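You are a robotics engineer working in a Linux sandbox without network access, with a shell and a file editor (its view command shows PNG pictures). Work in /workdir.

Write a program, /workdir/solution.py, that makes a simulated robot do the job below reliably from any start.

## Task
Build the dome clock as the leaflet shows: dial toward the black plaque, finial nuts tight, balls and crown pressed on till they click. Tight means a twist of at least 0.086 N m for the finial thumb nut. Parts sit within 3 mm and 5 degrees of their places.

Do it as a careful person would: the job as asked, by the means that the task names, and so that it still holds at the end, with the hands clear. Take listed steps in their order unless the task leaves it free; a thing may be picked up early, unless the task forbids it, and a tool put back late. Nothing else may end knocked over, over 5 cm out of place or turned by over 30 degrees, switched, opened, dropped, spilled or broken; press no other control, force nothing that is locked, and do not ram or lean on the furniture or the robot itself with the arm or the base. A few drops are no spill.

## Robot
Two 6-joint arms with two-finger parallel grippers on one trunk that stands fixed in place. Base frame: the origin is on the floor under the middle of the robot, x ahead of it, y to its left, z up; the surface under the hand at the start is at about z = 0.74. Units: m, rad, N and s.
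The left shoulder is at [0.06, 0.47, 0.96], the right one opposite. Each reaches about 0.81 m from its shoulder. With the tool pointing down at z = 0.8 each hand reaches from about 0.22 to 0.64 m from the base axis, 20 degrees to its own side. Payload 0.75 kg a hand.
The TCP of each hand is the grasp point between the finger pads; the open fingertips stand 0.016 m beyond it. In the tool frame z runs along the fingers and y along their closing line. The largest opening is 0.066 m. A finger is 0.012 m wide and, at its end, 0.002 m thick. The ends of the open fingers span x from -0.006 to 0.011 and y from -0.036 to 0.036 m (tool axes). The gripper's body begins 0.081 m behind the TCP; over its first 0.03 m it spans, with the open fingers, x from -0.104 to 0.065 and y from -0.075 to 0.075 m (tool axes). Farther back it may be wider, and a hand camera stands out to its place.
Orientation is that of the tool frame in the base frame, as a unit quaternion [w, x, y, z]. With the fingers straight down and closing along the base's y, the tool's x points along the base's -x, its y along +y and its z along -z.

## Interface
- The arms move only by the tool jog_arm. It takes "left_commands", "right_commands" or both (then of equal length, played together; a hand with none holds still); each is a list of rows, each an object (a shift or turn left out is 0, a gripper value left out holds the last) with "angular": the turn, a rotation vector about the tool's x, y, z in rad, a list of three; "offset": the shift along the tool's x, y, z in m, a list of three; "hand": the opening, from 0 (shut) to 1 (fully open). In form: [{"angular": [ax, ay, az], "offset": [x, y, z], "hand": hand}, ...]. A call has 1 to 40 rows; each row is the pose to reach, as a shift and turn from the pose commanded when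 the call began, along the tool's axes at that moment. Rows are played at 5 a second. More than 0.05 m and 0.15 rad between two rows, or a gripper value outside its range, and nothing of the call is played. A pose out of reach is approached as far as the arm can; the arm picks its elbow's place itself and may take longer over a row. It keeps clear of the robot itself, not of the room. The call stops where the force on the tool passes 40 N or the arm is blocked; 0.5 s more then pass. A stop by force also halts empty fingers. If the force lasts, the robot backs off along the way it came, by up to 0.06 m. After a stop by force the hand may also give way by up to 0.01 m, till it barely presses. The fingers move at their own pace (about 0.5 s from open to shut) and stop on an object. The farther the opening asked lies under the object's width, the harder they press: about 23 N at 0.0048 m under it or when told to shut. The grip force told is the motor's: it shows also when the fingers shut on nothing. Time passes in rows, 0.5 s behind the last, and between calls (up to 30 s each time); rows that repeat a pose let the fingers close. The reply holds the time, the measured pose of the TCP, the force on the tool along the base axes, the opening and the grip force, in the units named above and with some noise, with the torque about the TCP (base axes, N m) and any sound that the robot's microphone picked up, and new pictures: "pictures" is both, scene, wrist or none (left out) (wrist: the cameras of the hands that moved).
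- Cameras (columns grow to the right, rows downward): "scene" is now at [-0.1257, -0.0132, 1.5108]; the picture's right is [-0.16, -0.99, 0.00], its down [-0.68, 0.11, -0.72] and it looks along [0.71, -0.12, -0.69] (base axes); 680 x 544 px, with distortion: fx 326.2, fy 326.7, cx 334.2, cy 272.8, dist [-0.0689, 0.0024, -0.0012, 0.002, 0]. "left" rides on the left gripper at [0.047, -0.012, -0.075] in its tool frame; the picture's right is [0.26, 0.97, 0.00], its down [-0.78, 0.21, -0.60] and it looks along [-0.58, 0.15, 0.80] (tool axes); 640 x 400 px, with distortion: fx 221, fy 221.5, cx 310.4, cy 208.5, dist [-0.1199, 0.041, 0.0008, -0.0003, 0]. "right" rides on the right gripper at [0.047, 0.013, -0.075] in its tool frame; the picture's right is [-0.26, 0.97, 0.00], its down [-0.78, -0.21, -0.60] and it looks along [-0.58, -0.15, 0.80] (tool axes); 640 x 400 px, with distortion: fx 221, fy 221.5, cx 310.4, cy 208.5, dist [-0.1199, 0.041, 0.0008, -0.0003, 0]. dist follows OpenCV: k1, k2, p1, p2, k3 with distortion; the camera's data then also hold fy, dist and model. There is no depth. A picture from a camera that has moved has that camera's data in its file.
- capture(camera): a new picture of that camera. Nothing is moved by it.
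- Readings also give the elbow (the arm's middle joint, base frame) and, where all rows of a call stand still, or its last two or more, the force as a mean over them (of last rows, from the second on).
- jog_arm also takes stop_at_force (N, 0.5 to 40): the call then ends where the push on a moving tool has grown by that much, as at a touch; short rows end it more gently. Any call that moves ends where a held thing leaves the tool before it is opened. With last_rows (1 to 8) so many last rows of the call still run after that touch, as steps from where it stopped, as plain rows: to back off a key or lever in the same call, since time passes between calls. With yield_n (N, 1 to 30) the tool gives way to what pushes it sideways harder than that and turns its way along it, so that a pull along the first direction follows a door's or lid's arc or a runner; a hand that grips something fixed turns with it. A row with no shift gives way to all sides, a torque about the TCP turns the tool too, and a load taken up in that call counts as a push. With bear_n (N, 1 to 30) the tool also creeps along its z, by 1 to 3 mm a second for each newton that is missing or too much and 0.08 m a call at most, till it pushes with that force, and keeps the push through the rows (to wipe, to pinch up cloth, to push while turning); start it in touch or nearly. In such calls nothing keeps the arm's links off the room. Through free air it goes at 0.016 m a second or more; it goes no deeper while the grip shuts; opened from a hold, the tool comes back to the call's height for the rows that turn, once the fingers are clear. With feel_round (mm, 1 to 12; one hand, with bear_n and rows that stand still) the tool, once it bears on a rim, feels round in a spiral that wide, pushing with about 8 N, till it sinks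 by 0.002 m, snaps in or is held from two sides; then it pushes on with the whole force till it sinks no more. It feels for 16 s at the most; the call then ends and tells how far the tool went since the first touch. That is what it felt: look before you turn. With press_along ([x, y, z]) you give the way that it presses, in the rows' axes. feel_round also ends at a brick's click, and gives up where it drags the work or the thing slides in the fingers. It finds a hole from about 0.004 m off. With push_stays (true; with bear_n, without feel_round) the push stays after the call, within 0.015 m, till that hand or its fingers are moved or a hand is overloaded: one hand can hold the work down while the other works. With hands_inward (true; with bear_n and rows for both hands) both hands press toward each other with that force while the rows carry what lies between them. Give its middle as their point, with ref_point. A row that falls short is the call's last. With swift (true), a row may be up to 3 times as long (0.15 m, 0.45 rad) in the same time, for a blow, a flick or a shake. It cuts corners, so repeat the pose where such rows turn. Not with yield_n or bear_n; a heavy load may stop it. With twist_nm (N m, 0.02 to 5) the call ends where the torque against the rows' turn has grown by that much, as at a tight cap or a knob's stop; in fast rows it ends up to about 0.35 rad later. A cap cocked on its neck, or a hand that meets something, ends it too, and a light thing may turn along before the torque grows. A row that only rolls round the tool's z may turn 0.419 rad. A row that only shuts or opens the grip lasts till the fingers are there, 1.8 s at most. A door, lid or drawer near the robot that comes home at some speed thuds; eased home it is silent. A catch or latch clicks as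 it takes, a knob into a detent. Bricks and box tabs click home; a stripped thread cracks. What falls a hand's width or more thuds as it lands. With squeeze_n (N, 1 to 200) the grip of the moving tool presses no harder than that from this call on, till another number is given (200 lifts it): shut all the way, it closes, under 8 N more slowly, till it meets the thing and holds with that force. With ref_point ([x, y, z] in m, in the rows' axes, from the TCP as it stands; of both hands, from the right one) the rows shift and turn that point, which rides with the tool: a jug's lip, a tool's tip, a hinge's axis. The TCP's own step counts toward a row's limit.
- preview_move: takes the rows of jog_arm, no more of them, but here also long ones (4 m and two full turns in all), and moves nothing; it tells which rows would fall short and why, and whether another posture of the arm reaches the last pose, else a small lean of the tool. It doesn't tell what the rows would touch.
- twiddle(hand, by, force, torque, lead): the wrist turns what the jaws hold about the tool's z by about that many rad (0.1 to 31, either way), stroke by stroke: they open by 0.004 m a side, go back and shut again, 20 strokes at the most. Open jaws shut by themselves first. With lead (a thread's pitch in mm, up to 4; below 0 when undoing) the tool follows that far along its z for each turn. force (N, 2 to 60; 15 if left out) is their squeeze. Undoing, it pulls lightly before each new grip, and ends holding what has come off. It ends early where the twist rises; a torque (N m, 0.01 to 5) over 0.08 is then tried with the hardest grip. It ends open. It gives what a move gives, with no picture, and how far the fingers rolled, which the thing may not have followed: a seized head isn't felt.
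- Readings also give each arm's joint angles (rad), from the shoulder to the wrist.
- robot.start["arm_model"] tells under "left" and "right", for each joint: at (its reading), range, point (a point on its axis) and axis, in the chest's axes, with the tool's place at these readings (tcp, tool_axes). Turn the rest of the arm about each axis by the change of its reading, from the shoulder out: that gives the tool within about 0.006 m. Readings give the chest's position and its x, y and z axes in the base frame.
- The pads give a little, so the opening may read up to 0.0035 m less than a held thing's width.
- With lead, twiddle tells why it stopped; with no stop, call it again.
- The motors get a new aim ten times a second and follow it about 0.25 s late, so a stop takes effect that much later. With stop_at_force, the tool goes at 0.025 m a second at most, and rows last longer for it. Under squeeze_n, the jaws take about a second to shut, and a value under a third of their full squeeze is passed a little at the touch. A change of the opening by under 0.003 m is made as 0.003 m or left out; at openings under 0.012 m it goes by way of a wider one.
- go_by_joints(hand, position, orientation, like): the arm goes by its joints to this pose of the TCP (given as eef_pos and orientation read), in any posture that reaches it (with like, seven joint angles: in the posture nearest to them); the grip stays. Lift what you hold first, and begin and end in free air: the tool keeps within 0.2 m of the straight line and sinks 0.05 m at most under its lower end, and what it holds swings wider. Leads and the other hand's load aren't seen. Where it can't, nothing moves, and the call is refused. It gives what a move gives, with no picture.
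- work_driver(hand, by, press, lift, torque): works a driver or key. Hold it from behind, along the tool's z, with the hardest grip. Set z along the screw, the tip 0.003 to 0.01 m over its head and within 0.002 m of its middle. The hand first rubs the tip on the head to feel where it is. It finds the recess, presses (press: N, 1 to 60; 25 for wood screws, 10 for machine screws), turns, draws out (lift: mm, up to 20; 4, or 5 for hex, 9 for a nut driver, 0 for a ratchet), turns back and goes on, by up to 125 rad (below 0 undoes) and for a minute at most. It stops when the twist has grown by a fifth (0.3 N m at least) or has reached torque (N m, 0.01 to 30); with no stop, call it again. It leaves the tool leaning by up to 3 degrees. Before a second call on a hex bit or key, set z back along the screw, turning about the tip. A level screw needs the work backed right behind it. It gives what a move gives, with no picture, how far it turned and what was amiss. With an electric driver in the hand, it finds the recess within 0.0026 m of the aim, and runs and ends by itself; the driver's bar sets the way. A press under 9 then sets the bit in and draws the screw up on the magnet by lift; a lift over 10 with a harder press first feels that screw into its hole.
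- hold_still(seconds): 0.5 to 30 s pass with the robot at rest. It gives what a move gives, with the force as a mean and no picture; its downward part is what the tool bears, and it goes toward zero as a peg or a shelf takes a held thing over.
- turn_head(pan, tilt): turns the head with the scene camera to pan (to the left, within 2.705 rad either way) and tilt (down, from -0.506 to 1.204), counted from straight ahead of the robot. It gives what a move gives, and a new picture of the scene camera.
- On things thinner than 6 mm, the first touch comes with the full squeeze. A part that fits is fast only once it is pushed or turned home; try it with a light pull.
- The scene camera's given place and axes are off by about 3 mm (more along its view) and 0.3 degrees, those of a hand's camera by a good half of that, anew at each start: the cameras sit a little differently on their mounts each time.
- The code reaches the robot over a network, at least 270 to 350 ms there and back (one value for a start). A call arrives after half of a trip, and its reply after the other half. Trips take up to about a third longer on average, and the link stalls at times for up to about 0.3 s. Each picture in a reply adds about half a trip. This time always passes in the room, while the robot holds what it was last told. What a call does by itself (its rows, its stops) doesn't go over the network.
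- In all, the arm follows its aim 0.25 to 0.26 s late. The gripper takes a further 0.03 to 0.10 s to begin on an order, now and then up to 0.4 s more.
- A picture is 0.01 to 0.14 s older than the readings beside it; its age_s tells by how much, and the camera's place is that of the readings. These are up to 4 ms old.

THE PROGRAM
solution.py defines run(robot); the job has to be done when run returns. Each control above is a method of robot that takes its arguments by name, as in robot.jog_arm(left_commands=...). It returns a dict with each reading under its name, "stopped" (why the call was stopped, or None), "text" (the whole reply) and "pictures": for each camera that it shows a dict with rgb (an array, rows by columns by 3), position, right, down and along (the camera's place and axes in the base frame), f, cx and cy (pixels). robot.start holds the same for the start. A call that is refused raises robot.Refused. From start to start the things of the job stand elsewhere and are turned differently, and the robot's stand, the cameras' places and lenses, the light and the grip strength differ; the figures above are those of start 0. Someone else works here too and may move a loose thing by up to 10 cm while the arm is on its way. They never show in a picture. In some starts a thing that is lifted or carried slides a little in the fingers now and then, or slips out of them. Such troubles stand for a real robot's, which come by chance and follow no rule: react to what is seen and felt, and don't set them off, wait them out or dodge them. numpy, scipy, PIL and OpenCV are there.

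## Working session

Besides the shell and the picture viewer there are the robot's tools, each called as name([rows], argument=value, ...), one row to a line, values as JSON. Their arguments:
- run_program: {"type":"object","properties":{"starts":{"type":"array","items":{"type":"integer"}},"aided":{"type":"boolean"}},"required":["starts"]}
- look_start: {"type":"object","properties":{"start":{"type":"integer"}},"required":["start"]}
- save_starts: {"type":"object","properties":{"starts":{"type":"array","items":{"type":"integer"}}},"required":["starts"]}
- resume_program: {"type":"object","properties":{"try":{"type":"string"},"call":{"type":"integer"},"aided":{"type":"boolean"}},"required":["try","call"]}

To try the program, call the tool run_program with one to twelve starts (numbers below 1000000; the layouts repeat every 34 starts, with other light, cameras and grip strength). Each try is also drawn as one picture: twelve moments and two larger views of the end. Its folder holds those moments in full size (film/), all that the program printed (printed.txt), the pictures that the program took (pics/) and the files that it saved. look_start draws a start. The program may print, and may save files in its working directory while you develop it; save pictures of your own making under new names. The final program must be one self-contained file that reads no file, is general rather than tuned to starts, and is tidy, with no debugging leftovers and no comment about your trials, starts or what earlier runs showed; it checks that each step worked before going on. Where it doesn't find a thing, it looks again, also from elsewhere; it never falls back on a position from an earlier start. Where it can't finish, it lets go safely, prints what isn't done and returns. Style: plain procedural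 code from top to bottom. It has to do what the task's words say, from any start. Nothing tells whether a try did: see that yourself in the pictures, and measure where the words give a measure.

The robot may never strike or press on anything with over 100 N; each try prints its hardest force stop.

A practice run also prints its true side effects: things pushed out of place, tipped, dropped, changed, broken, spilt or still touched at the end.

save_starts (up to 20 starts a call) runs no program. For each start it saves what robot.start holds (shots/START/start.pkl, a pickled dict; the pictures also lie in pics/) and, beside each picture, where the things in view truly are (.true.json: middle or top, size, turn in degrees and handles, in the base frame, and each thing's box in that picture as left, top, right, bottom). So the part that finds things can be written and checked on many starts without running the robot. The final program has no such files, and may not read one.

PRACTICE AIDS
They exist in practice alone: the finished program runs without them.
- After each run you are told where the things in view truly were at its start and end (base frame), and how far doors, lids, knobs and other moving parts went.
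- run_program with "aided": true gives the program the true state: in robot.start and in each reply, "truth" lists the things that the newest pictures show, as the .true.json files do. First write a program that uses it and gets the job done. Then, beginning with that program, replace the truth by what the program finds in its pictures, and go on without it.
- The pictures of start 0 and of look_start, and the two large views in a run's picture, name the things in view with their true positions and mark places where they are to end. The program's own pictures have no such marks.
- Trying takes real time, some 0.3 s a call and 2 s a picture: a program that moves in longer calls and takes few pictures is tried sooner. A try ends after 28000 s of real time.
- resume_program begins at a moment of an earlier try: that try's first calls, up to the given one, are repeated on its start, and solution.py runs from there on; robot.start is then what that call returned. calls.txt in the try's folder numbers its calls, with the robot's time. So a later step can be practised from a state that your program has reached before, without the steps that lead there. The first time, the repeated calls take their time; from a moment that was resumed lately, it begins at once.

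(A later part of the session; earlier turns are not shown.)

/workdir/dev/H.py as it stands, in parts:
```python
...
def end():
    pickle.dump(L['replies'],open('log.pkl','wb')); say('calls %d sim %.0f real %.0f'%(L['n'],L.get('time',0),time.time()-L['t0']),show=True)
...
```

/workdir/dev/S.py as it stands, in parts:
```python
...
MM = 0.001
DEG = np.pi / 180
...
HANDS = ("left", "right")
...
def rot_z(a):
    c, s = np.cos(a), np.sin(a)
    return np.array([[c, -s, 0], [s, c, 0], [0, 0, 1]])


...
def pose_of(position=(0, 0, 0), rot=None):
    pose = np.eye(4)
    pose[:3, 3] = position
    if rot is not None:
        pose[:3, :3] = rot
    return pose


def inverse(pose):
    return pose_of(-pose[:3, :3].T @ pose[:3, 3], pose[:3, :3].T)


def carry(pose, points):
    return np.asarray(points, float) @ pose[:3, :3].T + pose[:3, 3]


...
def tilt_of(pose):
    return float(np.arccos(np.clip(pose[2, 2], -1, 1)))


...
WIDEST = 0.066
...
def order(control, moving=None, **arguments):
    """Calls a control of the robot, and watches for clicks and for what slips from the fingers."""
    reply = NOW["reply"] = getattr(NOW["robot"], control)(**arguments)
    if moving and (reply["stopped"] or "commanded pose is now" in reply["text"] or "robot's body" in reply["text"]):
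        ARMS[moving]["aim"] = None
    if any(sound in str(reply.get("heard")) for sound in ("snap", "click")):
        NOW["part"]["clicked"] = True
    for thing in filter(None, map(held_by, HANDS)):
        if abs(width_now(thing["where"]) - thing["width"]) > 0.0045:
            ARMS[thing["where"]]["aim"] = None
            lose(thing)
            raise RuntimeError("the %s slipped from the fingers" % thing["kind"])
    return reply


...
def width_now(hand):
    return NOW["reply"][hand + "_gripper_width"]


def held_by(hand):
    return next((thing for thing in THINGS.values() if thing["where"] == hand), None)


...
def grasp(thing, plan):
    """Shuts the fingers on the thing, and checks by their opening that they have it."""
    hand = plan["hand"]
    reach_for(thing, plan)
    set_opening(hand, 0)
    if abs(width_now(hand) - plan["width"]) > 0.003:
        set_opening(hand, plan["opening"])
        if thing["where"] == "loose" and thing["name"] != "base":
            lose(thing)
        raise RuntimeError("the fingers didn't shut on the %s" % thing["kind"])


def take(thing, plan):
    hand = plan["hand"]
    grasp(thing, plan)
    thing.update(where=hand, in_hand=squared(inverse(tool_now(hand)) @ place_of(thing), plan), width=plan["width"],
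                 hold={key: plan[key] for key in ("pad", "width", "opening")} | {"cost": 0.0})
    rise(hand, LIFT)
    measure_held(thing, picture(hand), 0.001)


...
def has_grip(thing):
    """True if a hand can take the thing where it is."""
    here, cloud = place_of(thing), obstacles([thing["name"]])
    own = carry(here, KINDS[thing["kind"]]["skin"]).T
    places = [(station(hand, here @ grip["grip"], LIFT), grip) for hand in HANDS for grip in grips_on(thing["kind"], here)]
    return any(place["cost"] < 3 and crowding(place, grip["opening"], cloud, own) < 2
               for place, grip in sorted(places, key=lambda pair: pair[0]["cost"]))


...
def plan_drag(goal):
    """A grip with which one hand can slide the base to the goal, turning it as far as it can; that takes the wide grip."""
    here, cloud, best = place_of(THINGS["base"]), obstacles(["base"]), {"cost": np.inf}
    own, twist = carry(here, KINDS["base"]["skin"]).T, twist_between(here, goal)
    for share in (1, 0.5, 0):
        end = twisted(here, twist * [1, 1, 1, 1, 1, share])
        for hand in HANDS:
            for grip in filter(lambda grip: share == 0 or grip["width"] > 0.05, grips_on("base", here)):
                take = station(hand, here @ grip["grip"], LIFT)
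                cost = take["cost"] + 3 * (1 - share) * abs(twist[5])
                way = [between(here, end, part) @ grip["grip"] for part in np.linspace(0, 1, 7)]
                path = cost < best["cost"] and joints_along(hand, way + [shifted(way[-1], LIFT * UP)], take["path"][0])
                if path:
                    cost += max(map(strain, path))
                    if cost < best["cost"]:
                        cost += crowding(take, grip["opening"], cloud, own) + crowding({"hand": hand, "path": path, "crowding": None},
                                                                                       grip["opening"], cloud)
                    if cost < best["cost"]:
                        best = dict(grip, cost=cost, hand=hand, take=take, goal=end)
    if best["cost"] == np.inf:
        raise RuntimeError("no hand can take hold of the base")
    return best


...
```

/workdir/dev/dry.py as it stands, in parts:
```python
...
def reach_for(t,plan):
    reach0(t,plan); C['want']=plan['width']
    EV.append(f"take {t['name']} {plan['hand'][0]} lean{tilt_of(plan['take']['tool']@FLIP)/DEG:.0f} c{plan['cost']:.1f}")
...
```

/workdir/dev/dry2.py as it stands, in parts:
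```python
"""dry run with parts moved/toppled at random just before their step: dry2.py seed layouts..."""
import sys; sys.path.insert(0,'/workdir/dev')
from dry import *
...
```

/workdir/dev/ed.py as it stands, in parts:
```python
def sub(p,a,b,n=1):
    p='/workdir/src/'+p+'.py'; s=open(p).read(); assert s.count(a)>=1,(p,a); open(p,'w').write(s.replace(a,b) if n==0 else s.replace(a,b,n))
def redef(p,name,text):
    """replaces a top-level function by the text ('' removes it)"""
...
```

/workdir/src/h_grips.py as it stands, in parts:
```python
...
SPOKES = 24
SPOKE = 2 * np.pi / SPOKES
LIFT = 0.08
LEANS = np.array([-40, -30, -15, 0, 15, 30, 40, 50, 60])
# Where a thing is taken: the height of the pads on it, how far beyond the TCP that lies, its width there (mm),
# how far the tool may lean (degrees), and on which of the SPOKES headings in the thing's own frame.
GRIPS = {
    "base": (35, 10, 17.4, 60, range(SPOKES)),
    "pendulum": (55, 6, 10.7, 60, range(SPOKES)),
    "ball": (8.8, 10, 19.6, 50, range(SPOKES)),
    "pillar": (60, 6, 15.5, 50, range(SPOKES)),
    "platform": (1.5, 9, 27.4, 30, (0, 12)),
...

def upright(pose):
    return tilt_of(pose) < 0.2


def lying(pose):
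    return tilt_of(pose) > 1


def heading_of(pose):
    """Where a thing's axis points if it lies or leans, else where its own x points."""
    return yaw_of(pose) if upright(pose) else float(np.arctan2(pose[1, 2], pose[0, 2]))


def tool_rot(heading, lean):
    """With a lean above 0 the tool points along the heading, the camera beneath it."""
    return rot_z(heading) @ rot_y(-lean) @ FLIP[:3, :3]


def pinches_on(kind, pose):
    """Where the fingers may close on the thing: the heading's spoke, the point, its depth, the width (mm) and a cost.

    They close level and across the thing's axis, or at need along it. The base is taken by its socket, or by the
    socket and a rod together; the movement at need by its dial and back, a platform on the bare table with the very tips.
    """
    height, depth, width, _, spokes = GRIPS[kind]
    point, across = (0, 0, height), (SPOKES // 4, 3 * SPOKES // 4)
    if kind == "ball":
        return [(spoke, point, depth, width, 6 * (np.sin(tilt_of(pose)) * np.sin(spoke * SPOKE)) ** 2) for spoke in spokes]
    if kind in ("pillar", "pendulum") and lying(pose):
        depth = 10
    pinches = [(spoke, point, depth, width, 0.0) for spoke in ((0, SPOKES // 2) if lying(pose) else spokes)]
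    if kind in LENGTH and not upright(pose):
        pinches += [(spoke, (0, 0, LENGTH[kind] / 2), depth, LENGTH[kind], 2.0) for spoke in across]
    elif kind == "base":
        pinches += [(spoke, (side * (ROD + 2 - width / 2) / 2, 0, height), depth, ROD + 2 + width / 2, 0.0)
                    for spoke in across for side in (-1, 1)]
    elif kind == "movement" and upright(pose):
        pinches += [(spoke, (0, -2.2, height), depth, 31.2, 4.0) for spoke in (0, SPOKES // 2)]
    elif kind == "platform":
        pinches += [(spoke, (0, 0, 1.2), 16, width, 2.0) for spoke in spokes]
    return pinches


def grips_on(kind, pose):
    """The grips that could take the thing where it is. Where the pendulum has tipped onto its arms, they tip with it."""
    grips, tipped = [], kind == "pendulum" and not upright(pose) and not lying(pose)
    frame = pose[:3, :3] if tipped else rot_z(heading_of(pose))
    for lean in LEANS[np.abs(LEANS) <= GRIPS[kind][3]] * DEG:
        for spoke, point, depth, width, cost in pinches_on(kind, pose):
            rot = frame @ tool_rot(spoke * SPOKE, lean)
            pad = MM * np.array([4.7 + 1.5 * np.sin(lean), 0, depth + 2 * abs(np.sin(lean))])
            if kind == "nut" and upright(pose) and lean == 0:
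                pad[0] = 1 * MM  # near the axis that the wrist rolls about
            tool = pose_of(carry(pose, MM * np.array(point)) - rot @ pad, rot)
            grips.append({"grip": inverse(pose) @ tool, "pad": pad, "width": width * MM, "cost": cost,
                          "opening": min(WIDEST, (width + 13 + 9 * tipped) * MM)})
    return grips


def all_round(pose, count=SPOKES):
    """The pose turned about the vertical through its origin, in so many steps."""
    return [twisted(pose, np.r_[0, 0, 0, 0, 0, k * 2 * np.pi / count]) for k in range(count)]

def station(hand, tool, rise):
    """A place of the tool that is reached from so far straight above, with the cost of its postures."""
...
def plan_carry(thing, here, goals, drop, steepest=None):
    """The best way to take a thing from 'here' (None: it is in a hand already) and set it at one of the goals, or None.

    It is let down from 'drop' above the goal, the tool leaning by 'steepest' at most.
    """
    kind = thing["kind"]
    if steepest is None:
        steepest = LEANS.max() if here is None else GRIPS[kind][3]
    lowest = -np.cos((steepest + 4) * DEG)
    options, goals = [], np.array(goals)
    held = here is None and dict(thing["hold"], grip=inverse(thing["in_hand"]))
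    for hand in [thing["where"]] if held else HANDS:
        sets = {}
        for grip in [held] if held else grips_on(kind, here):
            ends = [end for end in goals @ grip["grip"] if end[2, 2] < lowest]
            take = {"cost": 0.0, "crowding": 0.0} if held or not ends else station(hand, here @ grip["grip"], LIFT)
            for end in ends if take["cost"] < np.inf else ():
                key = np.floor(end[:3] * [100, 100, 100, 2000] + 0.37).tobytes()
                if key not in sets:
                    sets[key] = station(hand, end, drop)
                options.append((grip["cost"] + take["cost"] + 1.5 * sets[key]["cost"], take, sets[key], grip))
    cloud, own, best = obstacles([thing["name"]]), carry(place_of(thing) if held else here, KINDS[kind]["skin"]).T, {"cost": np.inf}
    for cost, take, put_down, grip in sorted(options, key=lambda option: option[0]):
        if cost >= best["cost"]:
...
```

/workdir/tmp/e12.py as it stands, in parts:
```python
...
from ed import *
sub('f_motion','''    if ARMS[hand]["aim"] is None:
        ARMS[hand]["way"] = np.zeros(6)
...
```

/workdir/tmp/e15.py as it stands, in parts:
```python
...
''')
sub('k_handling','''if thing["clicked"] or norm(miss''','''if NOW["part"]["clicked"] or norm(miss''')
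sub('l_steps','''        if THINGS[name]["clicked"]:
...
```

```bash
cd /workdir; cat > tmp/e17.py <<'EOF'
import sys; sys.path.insert(0,'/workdir/dev')
from ed import *
s=open('/workdir/src/h_grips.py').read()
a=s.index('# Where a thing is taken:'); b=s.index('def upright(')
s=s[:a]+'''STEEPEST = {"base": 60, "pendulum": 60, "dome": 60}  # how far the tool may lean on these (degrees); 50 on the rest
# The tool's headings, in spokes from the thing's own x, or from its axis where it lies. The fingers close level.
EVERY, ALONG, ACROSS = range(SPOKES), (0, 12), (6, 18)
SKEW = (1, 2, 3, 9, 10, 11, 13, 14, 15, 21, 22, 23)  # these hold a thing only roughly, to move it on the table
# Where things may be pinched: the headings, the point, how far beyond the TCP that lies, the width there (mm), a cost.
PINCHES = {
    "base": [(EVERY, (0, 0, 35), 10, 17.4, 0),  # by the socket, or by the socket and a rod
             (ACROSS, (-21.15, 0, 35), 10, 59.7, 0), (ACROSS, (21.15, 0, 35), 10, 59.7, 0)],
    "pendulum": [(EVERY, (0, 0, 55), 6, 10.7, 0)],
    "ball": [(EVERY, (0, 0, 8.8), 10, 19.6, 0)],
    "pillar": [(EVERY, (0, 0, 60), 6, 15.5, 0)],
    "platform": [(ALONG, (0, 0, 1.5), 9, 27.4, 0), (ALONG, (0, 0, 1.2), 16, 27.4, 2),  # by its edges, or by a pin
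                 (EVERY, (-14, 0, 10), 11.5, 5, 6), (EVERY, (14, 0, 10), 11.5, 5, 6)],
    "nut": [(EVERY, (0, 0, 9.5), 10.5, 15, 0)],
    "movement": [(ACROSS, (0, 0, 44), 6, 47.5, 0), (ALONG, (0, -2.2, 44), 6, 31.2, 4),  # sides, dial and back, or boss
                 (EVERY, (0, 0, 68), 11, 14.4, 6)],
    "crown": [(EVERY, (0, 0, 20), 10.2, 16, 0)],
    "dome": [(EVERY, (0, 0, 214), 7, 23.5, 0)],
}
LYING_PINCHES = {
    "pendulum": [(ALONG, (0, 0, 55), 10, 10.7, 0), (SKEW, (0, 0, 55), 10, 10.7, 5),
                 (ALONG, (0, 0, 6), 11, 7.2, 3), (SKEW, (0, 0, 6), 11, 7.2, 6)],
    "pillar": [(ALONG, (0, 0, 60), 10, 14.3, 0), (ALONG, (0, 0, 35), 10, 13, 1.5), (SKEW, (0, 0, 35), 10, 13, 5)],
    "nut": [(ALONG, (0, 0, 9.5), 10.5, 15, 0), (ACROSS, (0, 0, 14), 10.5, 28, 2), (SKEW, (0, 0, 7), 10.5, 15, 5)],
    "movement": [(ALONG, (0, 0, 44), 6, 47.5, 0), (SKEW, (0, 0, 36), 6, 47.5, 5), (EVERY, (0, -16, 35.5), 14, 61.5, 2)],
    "crown": [(ALONG, (0, 0, 20), 10.2, 16, 0), (ACROSS, (0, 0, 17), 10.2, 34, 2), (SKEW, (0, 0, 20), 10.2, 16, 5)],
}


'''+s[b:]
open('/workdir/src/h_grips.py','w').write(s)
redef('h_grips','pinches_on','')
redef('h_grips','grips_on','''
def grips_on(kind, pose):
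    """The grips that could take the thing where it is. Where the pendulum has tipped onto its arms, they tip with it."""
    grips, tipped = [], kind == "pendulum" and not upright(pose) and not lying(pose)
    frame = pose[:3, :3] if tipped else rot_z(heading_of(pose))
    for spokes, point, depth, width, cost in LYING_PINCHES[kind] if lying(pose) and kind != "ball" else PINCHES[kind]:
        spare = 15 * (spokes is SKEW)
        hold = {"widths": np.array([width - 3, width + 3 + spare]) * MM, "rough": spokes is SKEW,
                "opening": min(WIDEST, (width + 13 + spare + 9 * tipped) * MM)}
        for lean, spoke in product(LEANS[LEANS <= STEEPEST.get(kind, 50)] * DEG, spokes):
            rot = frame @ tool_rot(spoke * SPOKE, lean)
            pad = MM * np.array([4.7 + 1.5 * np.sin(lean), 0, depth + 2 * abs(np.sin(lean))])
            if kind == "nut" and upright(pose) and lean == 0:
                pad[0] = 1 * MM  # near the axis that the wrist rolls about
            on_flat = 6 * (np.sin(tilt_of(pose)) * np.sin(spoke * SPOKE)) ** 2 * (kind == "ball")
            tool = pose_of(carry(pose, MM * np.array(point)) - rot @ pad, rot)
            grips.append(dict(hold, grip=inverse(pose) @ tool, pad=pad, cost=cost + on_flat))
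    return grips
''')
sub('h_grips','''steepest = LEANS.max() if here is None else GRIPS[kind][3]''','''steepest = LEANS.max() if here is None else STEEPEST.get(kind, 50)''')
sub('h_grips','''            ends = [end for end in goals @ grip["grip"] if end[2, 2] < lowest]
''','''            ends = [end for end in goals @ grip["grip"] if end[2, 2] < lowest and (lying(goals[0]) or not grip["rough"])]
''')
sub('f_motion','''        if abs(width_now(thing["where"]) - thing["width"]) > 0.0045:
''','''        if not holds(thing["where"], thing["hold"], 0.0015):
''')
sub('f_motion','''def held_by(hand):''','''def holds(hand, grip, slack=0.0):
    """True if the fingers' opening is what that grip on a thing makes it."""
    return grip["widths"][0] - slack < width_now(hand) < grip["widths"][1] + slack


def held_by(hand):''')
sub('k_handling','''    if abs(width_now(hand) - plan["width"]) > 0.003:
''','''    if not holds(hand, plan):
''')
sub('k_handling','''plan), width=plan["width"],
                 hold={key: plan[key] for key in ("pad", "width", "opening")} | {"cost": 0.0})''','''plan),
                 hold={key: plan[key] for key in ("pad", "widths", "opening", "rough")} | {"cost": 0.0})''')
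sub('k_handling','''    places = [(station(hand, here @ grip["grip"], LIFT), grip) for hand in HANDS for grip in grips_on(thing["kind"], here)]
''','''    grips = [grip for grip in grips_on(thing["kind"], here) if grip["cost"] < 5]
    places = [(station(hand, here @ grip["grip"], LIFT), grip) for hand in HANDS for grip in grips]
''')
sub('k_handling','''"""True if a hand can take the thing where it is."""''','''"""True if a hand can take the thing where it is, and not only by a makeshift grip."""''')
sub('l_steps','''share == 0 or grip["width"] > 0.05''','''share == 0 or grip["opening"] > 0.05''')
sub('l_steps','''abs(width_now(hand) - plan["width"]) > 0.003:''','''not holds(hand, plan):''')
EOF
python tmp/e17.py; grep -n '"width"\|GRIPS\|LENGTH\[' src/*.py dev/dry.py dev/H.py; sed -i "s/C\['want'\]=plan\['width'\]/C['want']=plan['widths'][0]+.003/" dev/dry.py; cd dev; python -c "import du,H"; (timeout 570 python dry2.py 1 4 6 8 16 22 24 30 32 > ../tmp/d1.txt 2>&1 &) ; timeout 570 python dry2.py 1 1 3 5 7 11 13 15 21 29 2>&1 | tail -30; cat ../tmp/d1.txt
```

```text
1 ok sim 1851
3 ok sim 1798
5 ["FAIL RuntimeError('no hand can bring the movement to its place') ['movement [ 0.69 -0.13] tilt0 head-3 move']"] sim 1406
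7 ["FAIL RuntimeError('no hand can bring the pillar to its place') ['pillar 1 [0.4  0.33] tilt90 head88 drop']"] sim 1001
11 ok sim 1754
13 ok sim 1919
15 ok sim 1910
21 ok sim 1624
29 ok sim 1797
4 ok sim 1636
6 ok sim 1891
8 ok sim 1899
16 ["FAIL RuntimeError('no hand can bring the nut to its place') ['nut 1 [ 0.48 -0.01] tilt90 head28 drop', 'nut 2 [ 0.6  -0.24] tilt90 head129 drop']"] sim 1141
22 ok sim 1730
24 ["FAIL RuntimeError('no hand can bring the crown to its place') ['crown [ 0.49 -0.03] tilt90 head134 drop']"] sim 1881
30 ok sim 1893
```

```bash
cd /workdir; ls; cat solution.py; wc -l src/*.py; cat tmp/d1.txt | tail -30; ls runs | tail -15
```

```text
dev
pics
runs
shots
solution.py
src
start0
tmp
import sys; sys.path.insert(0,'/workdir/dev')
from H import *
@guarded
def run(robot):
    job(attempts=5)
   188 src/a_geometry.py
    85 src/b_arm.py
    94 src/c_parts.py
   247 src/d_vision.py
   251 src/e_world.py
   226 src/f_motion.py
   166 src/g_planning.py
   193 src/h_grips.py
   317 src/i_finding.py
   318 src/j_looking.py
   310 src/k_handling.py
   471 src/l_steps.py
    65 src/m_run.py
  2931 total
4 ok sim 1636
6 ok sim 1891
8 ok sim 1899
16 ["FAIL RuntimeError('no hand can bring the nut to its place') ['nut 1 [ 0.48 -0.01] tilt90 head28 drop', 'nut 2 [ 0.6  -0.24] tilt90 head129 drop']"] sim 1141
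22 ok sim 1730
24 ["FAIL RuntimeError('no hand can bring the crown to its place') ['crown [ 0.49 -0.03] tilt90 head134 drop']"] sim 1881
30 ok sim 1893
32 ok sim 2209
038_start332
038_start333
038_start334
039_start340
039_start341
039_start342
039_start343
039_start345
039_start346
039_start347
039_start348
039_start362
039_start366
039_start369
039_start373
```

```bash
cd /workdir; cat src/a_geometry.py src/b_arm.py src/c_parts.py
```

```text
"""Builds the dome clock: base, pendulum, balls, pillars, platform, nuts, movement, crown, dome."""
from itertools import product

import cv2
import numpy as np
from scipy import ndimage
from scipy.optimize import linear_sum_assignment
from scipy.spatial import ConvexHull, KDTree
from scipy.spatial.transform import Rotation

TABLE = 0.74
MM = 0.001
DEG = np.pi / 180
UP = np.array([0.0, 0.0, 1.0])
HANDS = ("left", "right")

# ---------------------------------------------------------------- poses


def rot_x(a):
    c, s = np.cos(a), np.sin(a)
    return np.array([[1, 0, 0], [0, c, -s], [0, s, c]])


def rot_y(a):
    c, s = np.cos(a), np.sin(a)
    return np.array([[c, 0, s], [0, 1, 0], [-s, 0, c]])


def rot_z(a):
    c, s = np.cos(a), np.sin(a)
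    return np.array([[c, -s, 0], [s, c, 0], [0, 0, 1]])


def rot_of(vector):
    return cv2.Rodrigues(np.array(vector, float))[0]


def vector_of(rot):
    return Rotation.from_matrix(rot).as_rotvec()


def unit(v):
    return v / np.maximum(np.linalg.norm(v, axis=-1, keepdims=True), 1e-12)


def norm(v):
    return float(np.dot(v, v)) ** 0.5


def wrap(angle, period=2 * np.pi):
    return (angle + period / 2) % period - period / 2


def rot_between(a, b):
    """The shortest turn that takes direction a to direction b."""
    axis = np.cross(a, b)
    if norm(axis) < 1e-9:
        return np.eye(3) if a @ b > 0 else rot_of(np.pi * unit(np.cross(a, [0.6, 0.48, 0.64])))
    return rot_of(unit(axis) * np.arctan2(norm(axis), a @ b))


def pose_of(position=(0, 0, 0), rot=None):
    pose = np.eye(4)
    pose[:3, 3] = position
    if rot is not None:
        pose[:3, :3] = rot
    return pose


def inverse(pose):
    return pose_of(-pose[:3, :3].T @ pose[:3, 3], pose[:3, :3].T)


def carry(pose, points):
    return np.asarray(points, float) @ pose[:3, :3].T + pose[:3, 3]


def shifted(pose, shift):
    return pose_of(pose[:3, 3] + shift, pose[:3, :3])


def twisted(pose, twist):
    """The pose shifted by twist[:3] and turned about its own origin by twist[3:], in base axes."""
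    return pose_of(pose[:3, 3] + twist[:3], rot_of(twist[3:]) @ pose[:3, :3])


def twist_between(a, b):
    return np.r_[b[:3, 3] - a[:3, 3], vector_of(b[:3, :3] @ a[:3, :3].T)]


def between(a, b, share):
    return twisted(a, twist_between(a, b) * share)


def spun(pose, angle):
    return pose @ pose_of(rot=rot_z(angle))


def levelled(pose):
    return pose_of(pose[:3, 3], rot_between(pose[:3, 2], UP) @ pose[:3, :3])


def yaw_of(pose):
    return float(np.arctan2(pose[1, 0], pose[0, 0]))


def tilt_of(pose):
    return float(np.arccos(np.clip(pose[2, 2], -1, 1)))


def gap(a, b):
    """The level distance between two poses."""
    return norm(a[:2, 3] - b[:2, 3])


# ---------------------------------------------------------------- bodies made of convex pieces (sizes in mm)


def turned_piece(profile, at=(0, 0), sides=24):
    """Corners of a convex lathe shape; the profile lists (radius, height)."""
    a = np.arange(sides) * 2 * np.pi / sides
    grow = 2 / (1 + np.cos(np.pi / sides))
    return MM * np.vstack([np.c_[at[0] + grow * r * np.cos(a), at[1] + grow * r * np.sin(a), np.full(sides, z)]
                           for r, z in profile])


def box_piece(xs, ys, zs):
    return MM * np.array([[x, y, z] for x in xs for y in ys for z in zs], float)


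def block_of(cloud):
    """A convex piece for clearance checks: its corners and the planes of its faces and of its bounding box."""
    hull = ConvexHull(cloud)
    box = np.c_[np.r_[np.eye(3), -np.eye(3)], np.r_[-cloud.max(0), cloud.min(0)]]
    planes = np.vstack([hull.equations, box])
    distinct = np.unique(np.round(planes[:, :3] * 4), axis=0, return_index=True)[1]
    return {"corners": cloud[hull.vertices], "planes": planes[distinct], "low": cloud.min(0), "high": cloud.max(0)}


def body_of(*pieces):
    """Edges of the pieces, each with the normals of its two faces."""
    ends, normals, owner, corners = [], [], [], []
    for number, cloud in enumerate(pieces):
        hull = ConvexHull(cloud)
        face = np.repeat(np.arange(len(hull.simplices)), 3)
        other = hull.neighbors.ravel()
        pair = np.stack([np.roll(hull.simplices, -1, 1).ravel(), np.roll(hull.simplices, -2, 1).ravel()], 1)
        both = np.stack([hull.equations[face, :3], hull.equations[other, :3]], 1)
        keep = (face < other) & ((both[:, 0] * both[:, 1]).sum(1) < 1 - 1e-7)
        ends.append(cloud[pair[keep]])
        normals.append(both[keep])
        owner.append(np.full(keep.sum(), number))
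        corners.append(cloud[hull.vertices])
    every = np.vstack(corners)
    middle = (every.min(0) + every.max(0)) / 2
    return {"ends": np.vstack(ends), "normals": np.vstack(normals), "owner": np.concatenate(owner),
            "corners": corners, "middle": middle, "radius": float(np.linalg.norm(every - middle, axis=1).max())}


def sight_planes(body, eye):
    """The edges that outline each piece as seen from the eye, and the planes through them and the eye."""
    facing = np.einsum("ekj,ej->ek", body["normals"], eye - body["ends"][:, 0]) > 0
    rim = facing[:, 0] != facing[:, 1]
    ends, owner = body["ends"][rim], body["owner"][rim]
    planes = unit(np.cross(ends[:, 0] - eye, ends[:, 1] - eye))
    inner = np.array([c.mean(0) for c in body["corners"]])[owner]
    planes *= -np.sign((planes * (inner - eye)).sum(1))[:, None]
    return ends, planes, owner


def angle_outside(rays, planes, owner):
    """For each ray and piece, the angle by which the ray misses the piece (below 0: it hits)."""
    return np.maximum.reduceat(rays @ planes.T, np.flatnonzero(np.diff(owner, prepend=-1)), axis=1)


def outline(body, eye, step, margin):
    """Points along the body's outline, 'step' rad apart, with the edge's direction and the way out."""
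    ends, planes, owner = sight_planes(body, eye)
    length = np.linalg.norm(unit(ends[:, 1] - eye) - unit(ends[:, 0] - eye), axis=1)
    total = np.cumsum(length)
    at = np.arange(step / 2, total[-1], step)
    edge = np.searchsorted(total, at)
    along = ends[edge, 1] - ends[edge, 0]
    points = ends[edge, 1] - along * ((total[edge] - at) / length[edge])[:, None]
    free = angle_outside(unit(points - eye) + planes[edge] * margin, planes, owner).min(1) > 0.7 * margin
    return points[free], unit(along[free]), planes[edge][free]


# ---------------------------------------------------------------- the arms' kinematics

SHOULDER = {"left": np.array([0.06, 0.47, 0.96]), "right": np.array([0.06, -0.47, 0.96])}
MIRROR = {"left": -1.0, "right": 1.0}
UPPER_ARM = np.array([0.06, 0.0, 0.3])
FOREARM = 0.3
HAND_LENGTH = 0.2
JOINT_LOW = np.array([-3.054, -1.815, 0.035, -3.054, -1.832, -3.054])
JOINT_HIGH = np.array([3.054, 1.221, 3.106, 3.054, 2.199, 3.054])
MOUNT = {"left": pose_of([0.0469, -0.0127, -0.0748], rot_of([-0.5436, -0.4188, 1.2633])),
         "right": pose_of([0.0471, 0.0121, -0.0755], rot_of([-0.4476, -0.5821, 1.7585]))}

# What calibration finds for an arm: six joint offsets, the shoulder's shift (3) and lean (2), and the
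# camera's shift and turn on its mount (6). For the scene camera: its shift and turn.
ARM_SPREAD = np.array([0.009] * 3 + [0.05] * 3 + [0.004] * 3 + [0.008] * 2 + [0.002] * 3 + [0.0035] * 3)
ERROR_SPREAD = {"left": ARM_SPREAD, "right": ARM_SPREAD, "scene": np.array([0.004] * 3 + [0.006] * 3)}
ERRORS = {name: np.zeros(len(spread)) for name, spread in ERROR_SPREAD.items()}


def links(hand, q):
    """The tool's pose, and a point and the axis of each joint."""
    s, shoulder = MIRROR[hand], SHOULDER[hand]
    waist = rot_z(s * q[0])
    upper = waist @ rot_y(q[1])
    fore = upper @ rot_y(q[2])
    rolled = fore @ rot_z(s * q[3])
    tool = rolled @ rot_y(q[4]) @ rot_z(s * q[5])
    elbow = shoulder + upper @ UPPER_ARM
    wrist = elbow + FOREARM * fore[:, 2]
    return (pose_of(wrist + HAND_LENGTH * tool[:, 2], tool),
            np.array([shoulder, shoulder, elbow, wrist, wrist, wrist]),
            np.array([s * UP, waist[:, 1], waist[:, 1], s * fore[:, 2], rolled[:, 1], s * tool[:, 2]]))


def tool_at(hand, q):
    return links(hand, q)[0]


def joints_for(hand, pose, near=None):
    """Joint angles (elbow up) for a tool pose, or None; of the two wrist postures the one nearer to 'near'."""
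    s = MIRROR[hand]
    w = pose[:3, 3] - HAND_LENGTH * pose[:3, 2] - SHOULDER[hand]
    upper = norm(UPPER_ARM)
    cosine = (w @ w - upper ** 2 - FOREARM ** 2) / (2 * upper * FOREARM)
    if abs(cosine) > 1:
        return None
    bend, crook, heading = np.arccos(cosine), np.arctan2(UPPER_ARM[0], UPPER_ARM[2]), np.arctan2(w[1], w[0])
    lift = np.arctan2(np.hypot(w[0], w[1]), w[2]) - np.arctan2(FOREARM * np.sin(bend), upper + FOREARM * cosine) - crook
    m = (rot_z(heading) @ rot_y(lift + bend + crook)).T @ pose[:3, :3]
    q = np.array([s * heading, lift, bend + crook, s * np.arctan2(m[1, 2], m[0, 2]),
                  np.arccos(np.clip(m[2, 2], -1, 1)), s * np.arctan2(m[2, 1], -m[2, 0])])
    flipped = np.r_[q[:3], wrap(q[3] + np.pi), -q[4], wrap(q[5] + np.pi)]
    roll = 0.0 if near is None else near[3]
    return q if abs(q[3] - roll) <= abs(flipped[3] - roll) else flipped


def read_joints(reply, hand):
    return np.array(reply[hand + "_joint angles"])[[0, 1, 3, 4, 5, 6]]


def read_pose(reply, hand):
    w, x, y, z = reply[hand + "_orientation"]
    return pose_of(reply[hand + "_eef_pos"], Rotation.from_quat([x, y, z, w]).as_matrix())


def shoulder_error(hand):
    shoulder = pose_of(SHOULDER[hand])
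    return twisted(shoulder, np.r_[ERRORS[hand][6:11], 0]) @ inverse(shoulder)


def true_tool(hand, q):
    """Where the tool truly is when the joints read q."""
    return shoulder_error(hand) @ tool_at(hand, q + ERRORS[hand][:6])


def true_pose(hand, q, read):
    """The same, with the finer digits of the pose that was read."""
    return true_tool(hand, q) @ inverse(tool_at(hand, q)) @ read


def true_joints(hand, pose, near=None):
    """The joint readings at which the tool truly has that pose, or None."""
    q = joints_for(hand, inverse(shoulder_error(hand)) @ pose, near)
    return None if q is None else q - ERRORS[hand][:6]


# ---------------------------------------------------------------- the parts (origin: the middle of the underside)

BASE_RADIUS = 0.079
ROD = 49.0
ROD_TOP = 113.0
DECK = 27.7
SOCKET_TOP = 39.5
PIN_CIRCLE = 25.0


def finger_pieces(side):
    tip = [[x, side * y, 16] for x in (0, 9.5) for y in (-0.5, 2.5)]
    root = [[x, side * y, z] for x, z in ((-22, -56), (15, -42)) for y in (6, 27)]
    bulge = [[x, side * y, z] for x, z in ((16, -38), (28, -47), (28, -57), (22, -62), (-20, -62)) for y in (6.5, 27.5)]
    return [MM * np.array(tip + root, float), MM * np.array(bulge, float),
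            box_piece((-14, 19), (side * 7, side * 27), (-82, -58))]


def pendulum_pieces():
    pieces = [turned_piece([(3.6, 0), (3.6, 14)], sides=12), turned_piece([(8, 14), (8, 19), (3.2, 22.5)], sides=16),
              turned_piece([(3.1, 22), (3.1, 46)], sides=12), turned_piece([(5.5, 46), (5.5, 64)], sides=16)]
    arm = [box_piece((0, PIN_CIRCLE), (-3.3, 3.3), (14.3, 17.3)), turned_piece([(6, 14), (6, 17.3)], (PIN_CIRCLE, 0), 16),
           turned_piece([(1.9, 17), (1.9, 24)], (PIN_CIRCLE, 0), 8)]
    return pieces + [piece @ rot_z((45 + 90 * k) * DEG).T for k in range(4) for piece in arm]


def pair_of_pins(radius, low, high, spacing):
    return [turned_piece([(radius, low), (radius, high)], (side * spacing, 0), 12) for side in (-1, 1)]


def skin_of(pieces):
    """Points all over the pieces' faces, closer together on small pieces."""
    clouds = []
    for cloud in pieces:
        spacing = np.clip(np.ptp(cloud, axis=0).min() / 8, 0.002, 0.007)
        spacing = max(spacing, np.sort(np.ptp(cloud, axis=0))[1] / 30)
        points = []
        for triangle in cloud[ConvexHull(cloud).simplices]:
            count = int(np.linalg.norm(triangle - np.roll(triangle, 1, 0), axis=1).max() / spacing) + 1
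            a, b = np.triu_indices(count + 1)
            points.append(np.c_[a, b - a, count - b] / count @ triangle)
        points = np.vstack(points)
        clouds.append(points[np.unique(np.round(points / spacing), axis=0, return_index=True)[1]])
    return np.vstack(clouds)


def kind_of(features, hidden=(), turns=0):
    """A kind of thing: the bodies whose edges show (with their colour), further solid pieces, and its symmetry."""
    pieces = [piece for body, _ in features for piece in body] + list(hidden)
    return {"features": [(body_of(*body), stuff) for body, stuff in features], "solid": body_of(*pieces),
            "skin": skin_of(pieces), "hull": block_of(np.vstack(pieces)), "turns": turns}


DISC = [turned_piece([(77, 0), (77, 12.5), (72, 19.5)], sides=64), turned_piece([(62, 19), (62, 25), (60, DECK)], sides=64)]
PLAQUE = box_piece((-19.5, 19.5), (-78.7, -74), (2, 13))
DIAL = turned_piece([(31, 14), (31, 18.4)], sides=48) @ rot_x(90 * DEG).T + [0, 0, 35.5 * MM]
KINDS = {
    "base": kind_of([(DISC, "brass"), (pair_of_pins(2, ROD_TOP - 14, ROD_TOP, ROD), "pale")],
                    [PLAQUE, turned_piece([(8.7, DECK), (8.7, SOCKET_TOP)])] + pair_of_pins(2, DECK, ROD_TOP, ROD), turns=1),
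    "pendulum": kind_of([(pendulum_pieces(), "brass")], turns=4),
    "ball": kind_of([([turned_piece([(10.3 * np.cos(a), 8.4 + 10.3 * np.sin(a)) for a in np.linspace(-0.95, 1.45, 12)])],
                      "brass")]),
    "pillar": kind_of([([turned_piece([(6.7, 0), (6.7, 70)]), turned_piece([(8.5, 0), (8.5, 4.5)]),
                         turned_piece([(8.5, 65.5), (8.5, 70)])], "brass")]),
    "platform": kind_of([([box_piece((-58, 58), (-14.3, 14.3), (0, 3))], "brass"), (pair_of_pins(2.5, 3, 13, 14), "pale")],
                        turns=2),
    "nut": kind_of([([turned_piece([(8, 0), (8, 13.5), (4, 16.3)]),
                      turned_piece([(4, 16.3), (5.2, 19.3), (5.2, 20.6), (1, 28)], sides=16)], "brass")]),
    "movement": kind_of([([box_piece((-24, 24), (-14, 14), (0, 60.5)), DIAL, turned_piece([(7.2, 60), (7.2, 72)])], "works")],
                        turns=1),
    "crown": kind_of([([turned_piece([(2.5, 0), (2.5, 9)], sides=12), turned_piece([(5.6, 8.6), (5.6, 9.6), (3.8, 11.4)], sides=16),
                        turned_piece([(3.8, 11.4), (8.4, 15.3), (8.4, 24.7), (2.3, 26.8)]),
                        turned_piece([(2.3, 26.8), (2.9, 30.5), (0.4, 34)], sides=12)], "brass")]),
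    "dome": kind_of([([turned_piece([(12, 208), (12, 219.7), (9.7, 222)]), turned_piece([(7.2, 199.8), (7.2, 208)]),
                       turned_piece([(15.7, 195.8), (13.5, 199.8)])], "brass")],
                    [turned_piece([(67, 0)] + [(67 * np.cos(a), 132 + 67 * np.sin(a)) for a in np.linspace(0, 1.4, 7)])]),
    "board": kind_of([([box_piece((-115, 115), (-85, 85), (0, 8))], "wood")],
                     [box_piece((x - 4, x + 4), (33, 82), (8, 20)) for x in (-85, -15)]
                     + [turned_piece([(2, 8), (2, 15)], (x, -60), 8) for x in (-85, -28, 28)]
                     + [turned_piece([(11, 8), (11, 22)], (59, 33), 12)], turns=1),
    "block": kind_of([([box_piece((-25, 25), (-25, 25), (0, 18.6))], "wood")], turns=4),
}
FIXTURES = ("board", "block")
FINGER = {side: body_of(*finger_pieces(side)) for side in (-1, 1)}
PALM = [block_of(box_piece((-34, 30), (-76, 76), (-112, -81))), block_of(box_piece((0, 66), (-38, 38), (-125, -69))),
        block_of(box_piece((-105, 0), (-45, 45), (-165, -81))), block_of(box_piece((-45, 45), (-55, 55), (-230, -110)))]
HAND_BOX = box_piece((-105, 66), (-76, 76), (-230, 16))
FINGER_BLOCKS = {side: [block_of(piece) for piece in finger_pieces(side)] for side in (-1, 1)}


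def outer_body(kind):
    return KINDS[kind]["features"][0][0]
```

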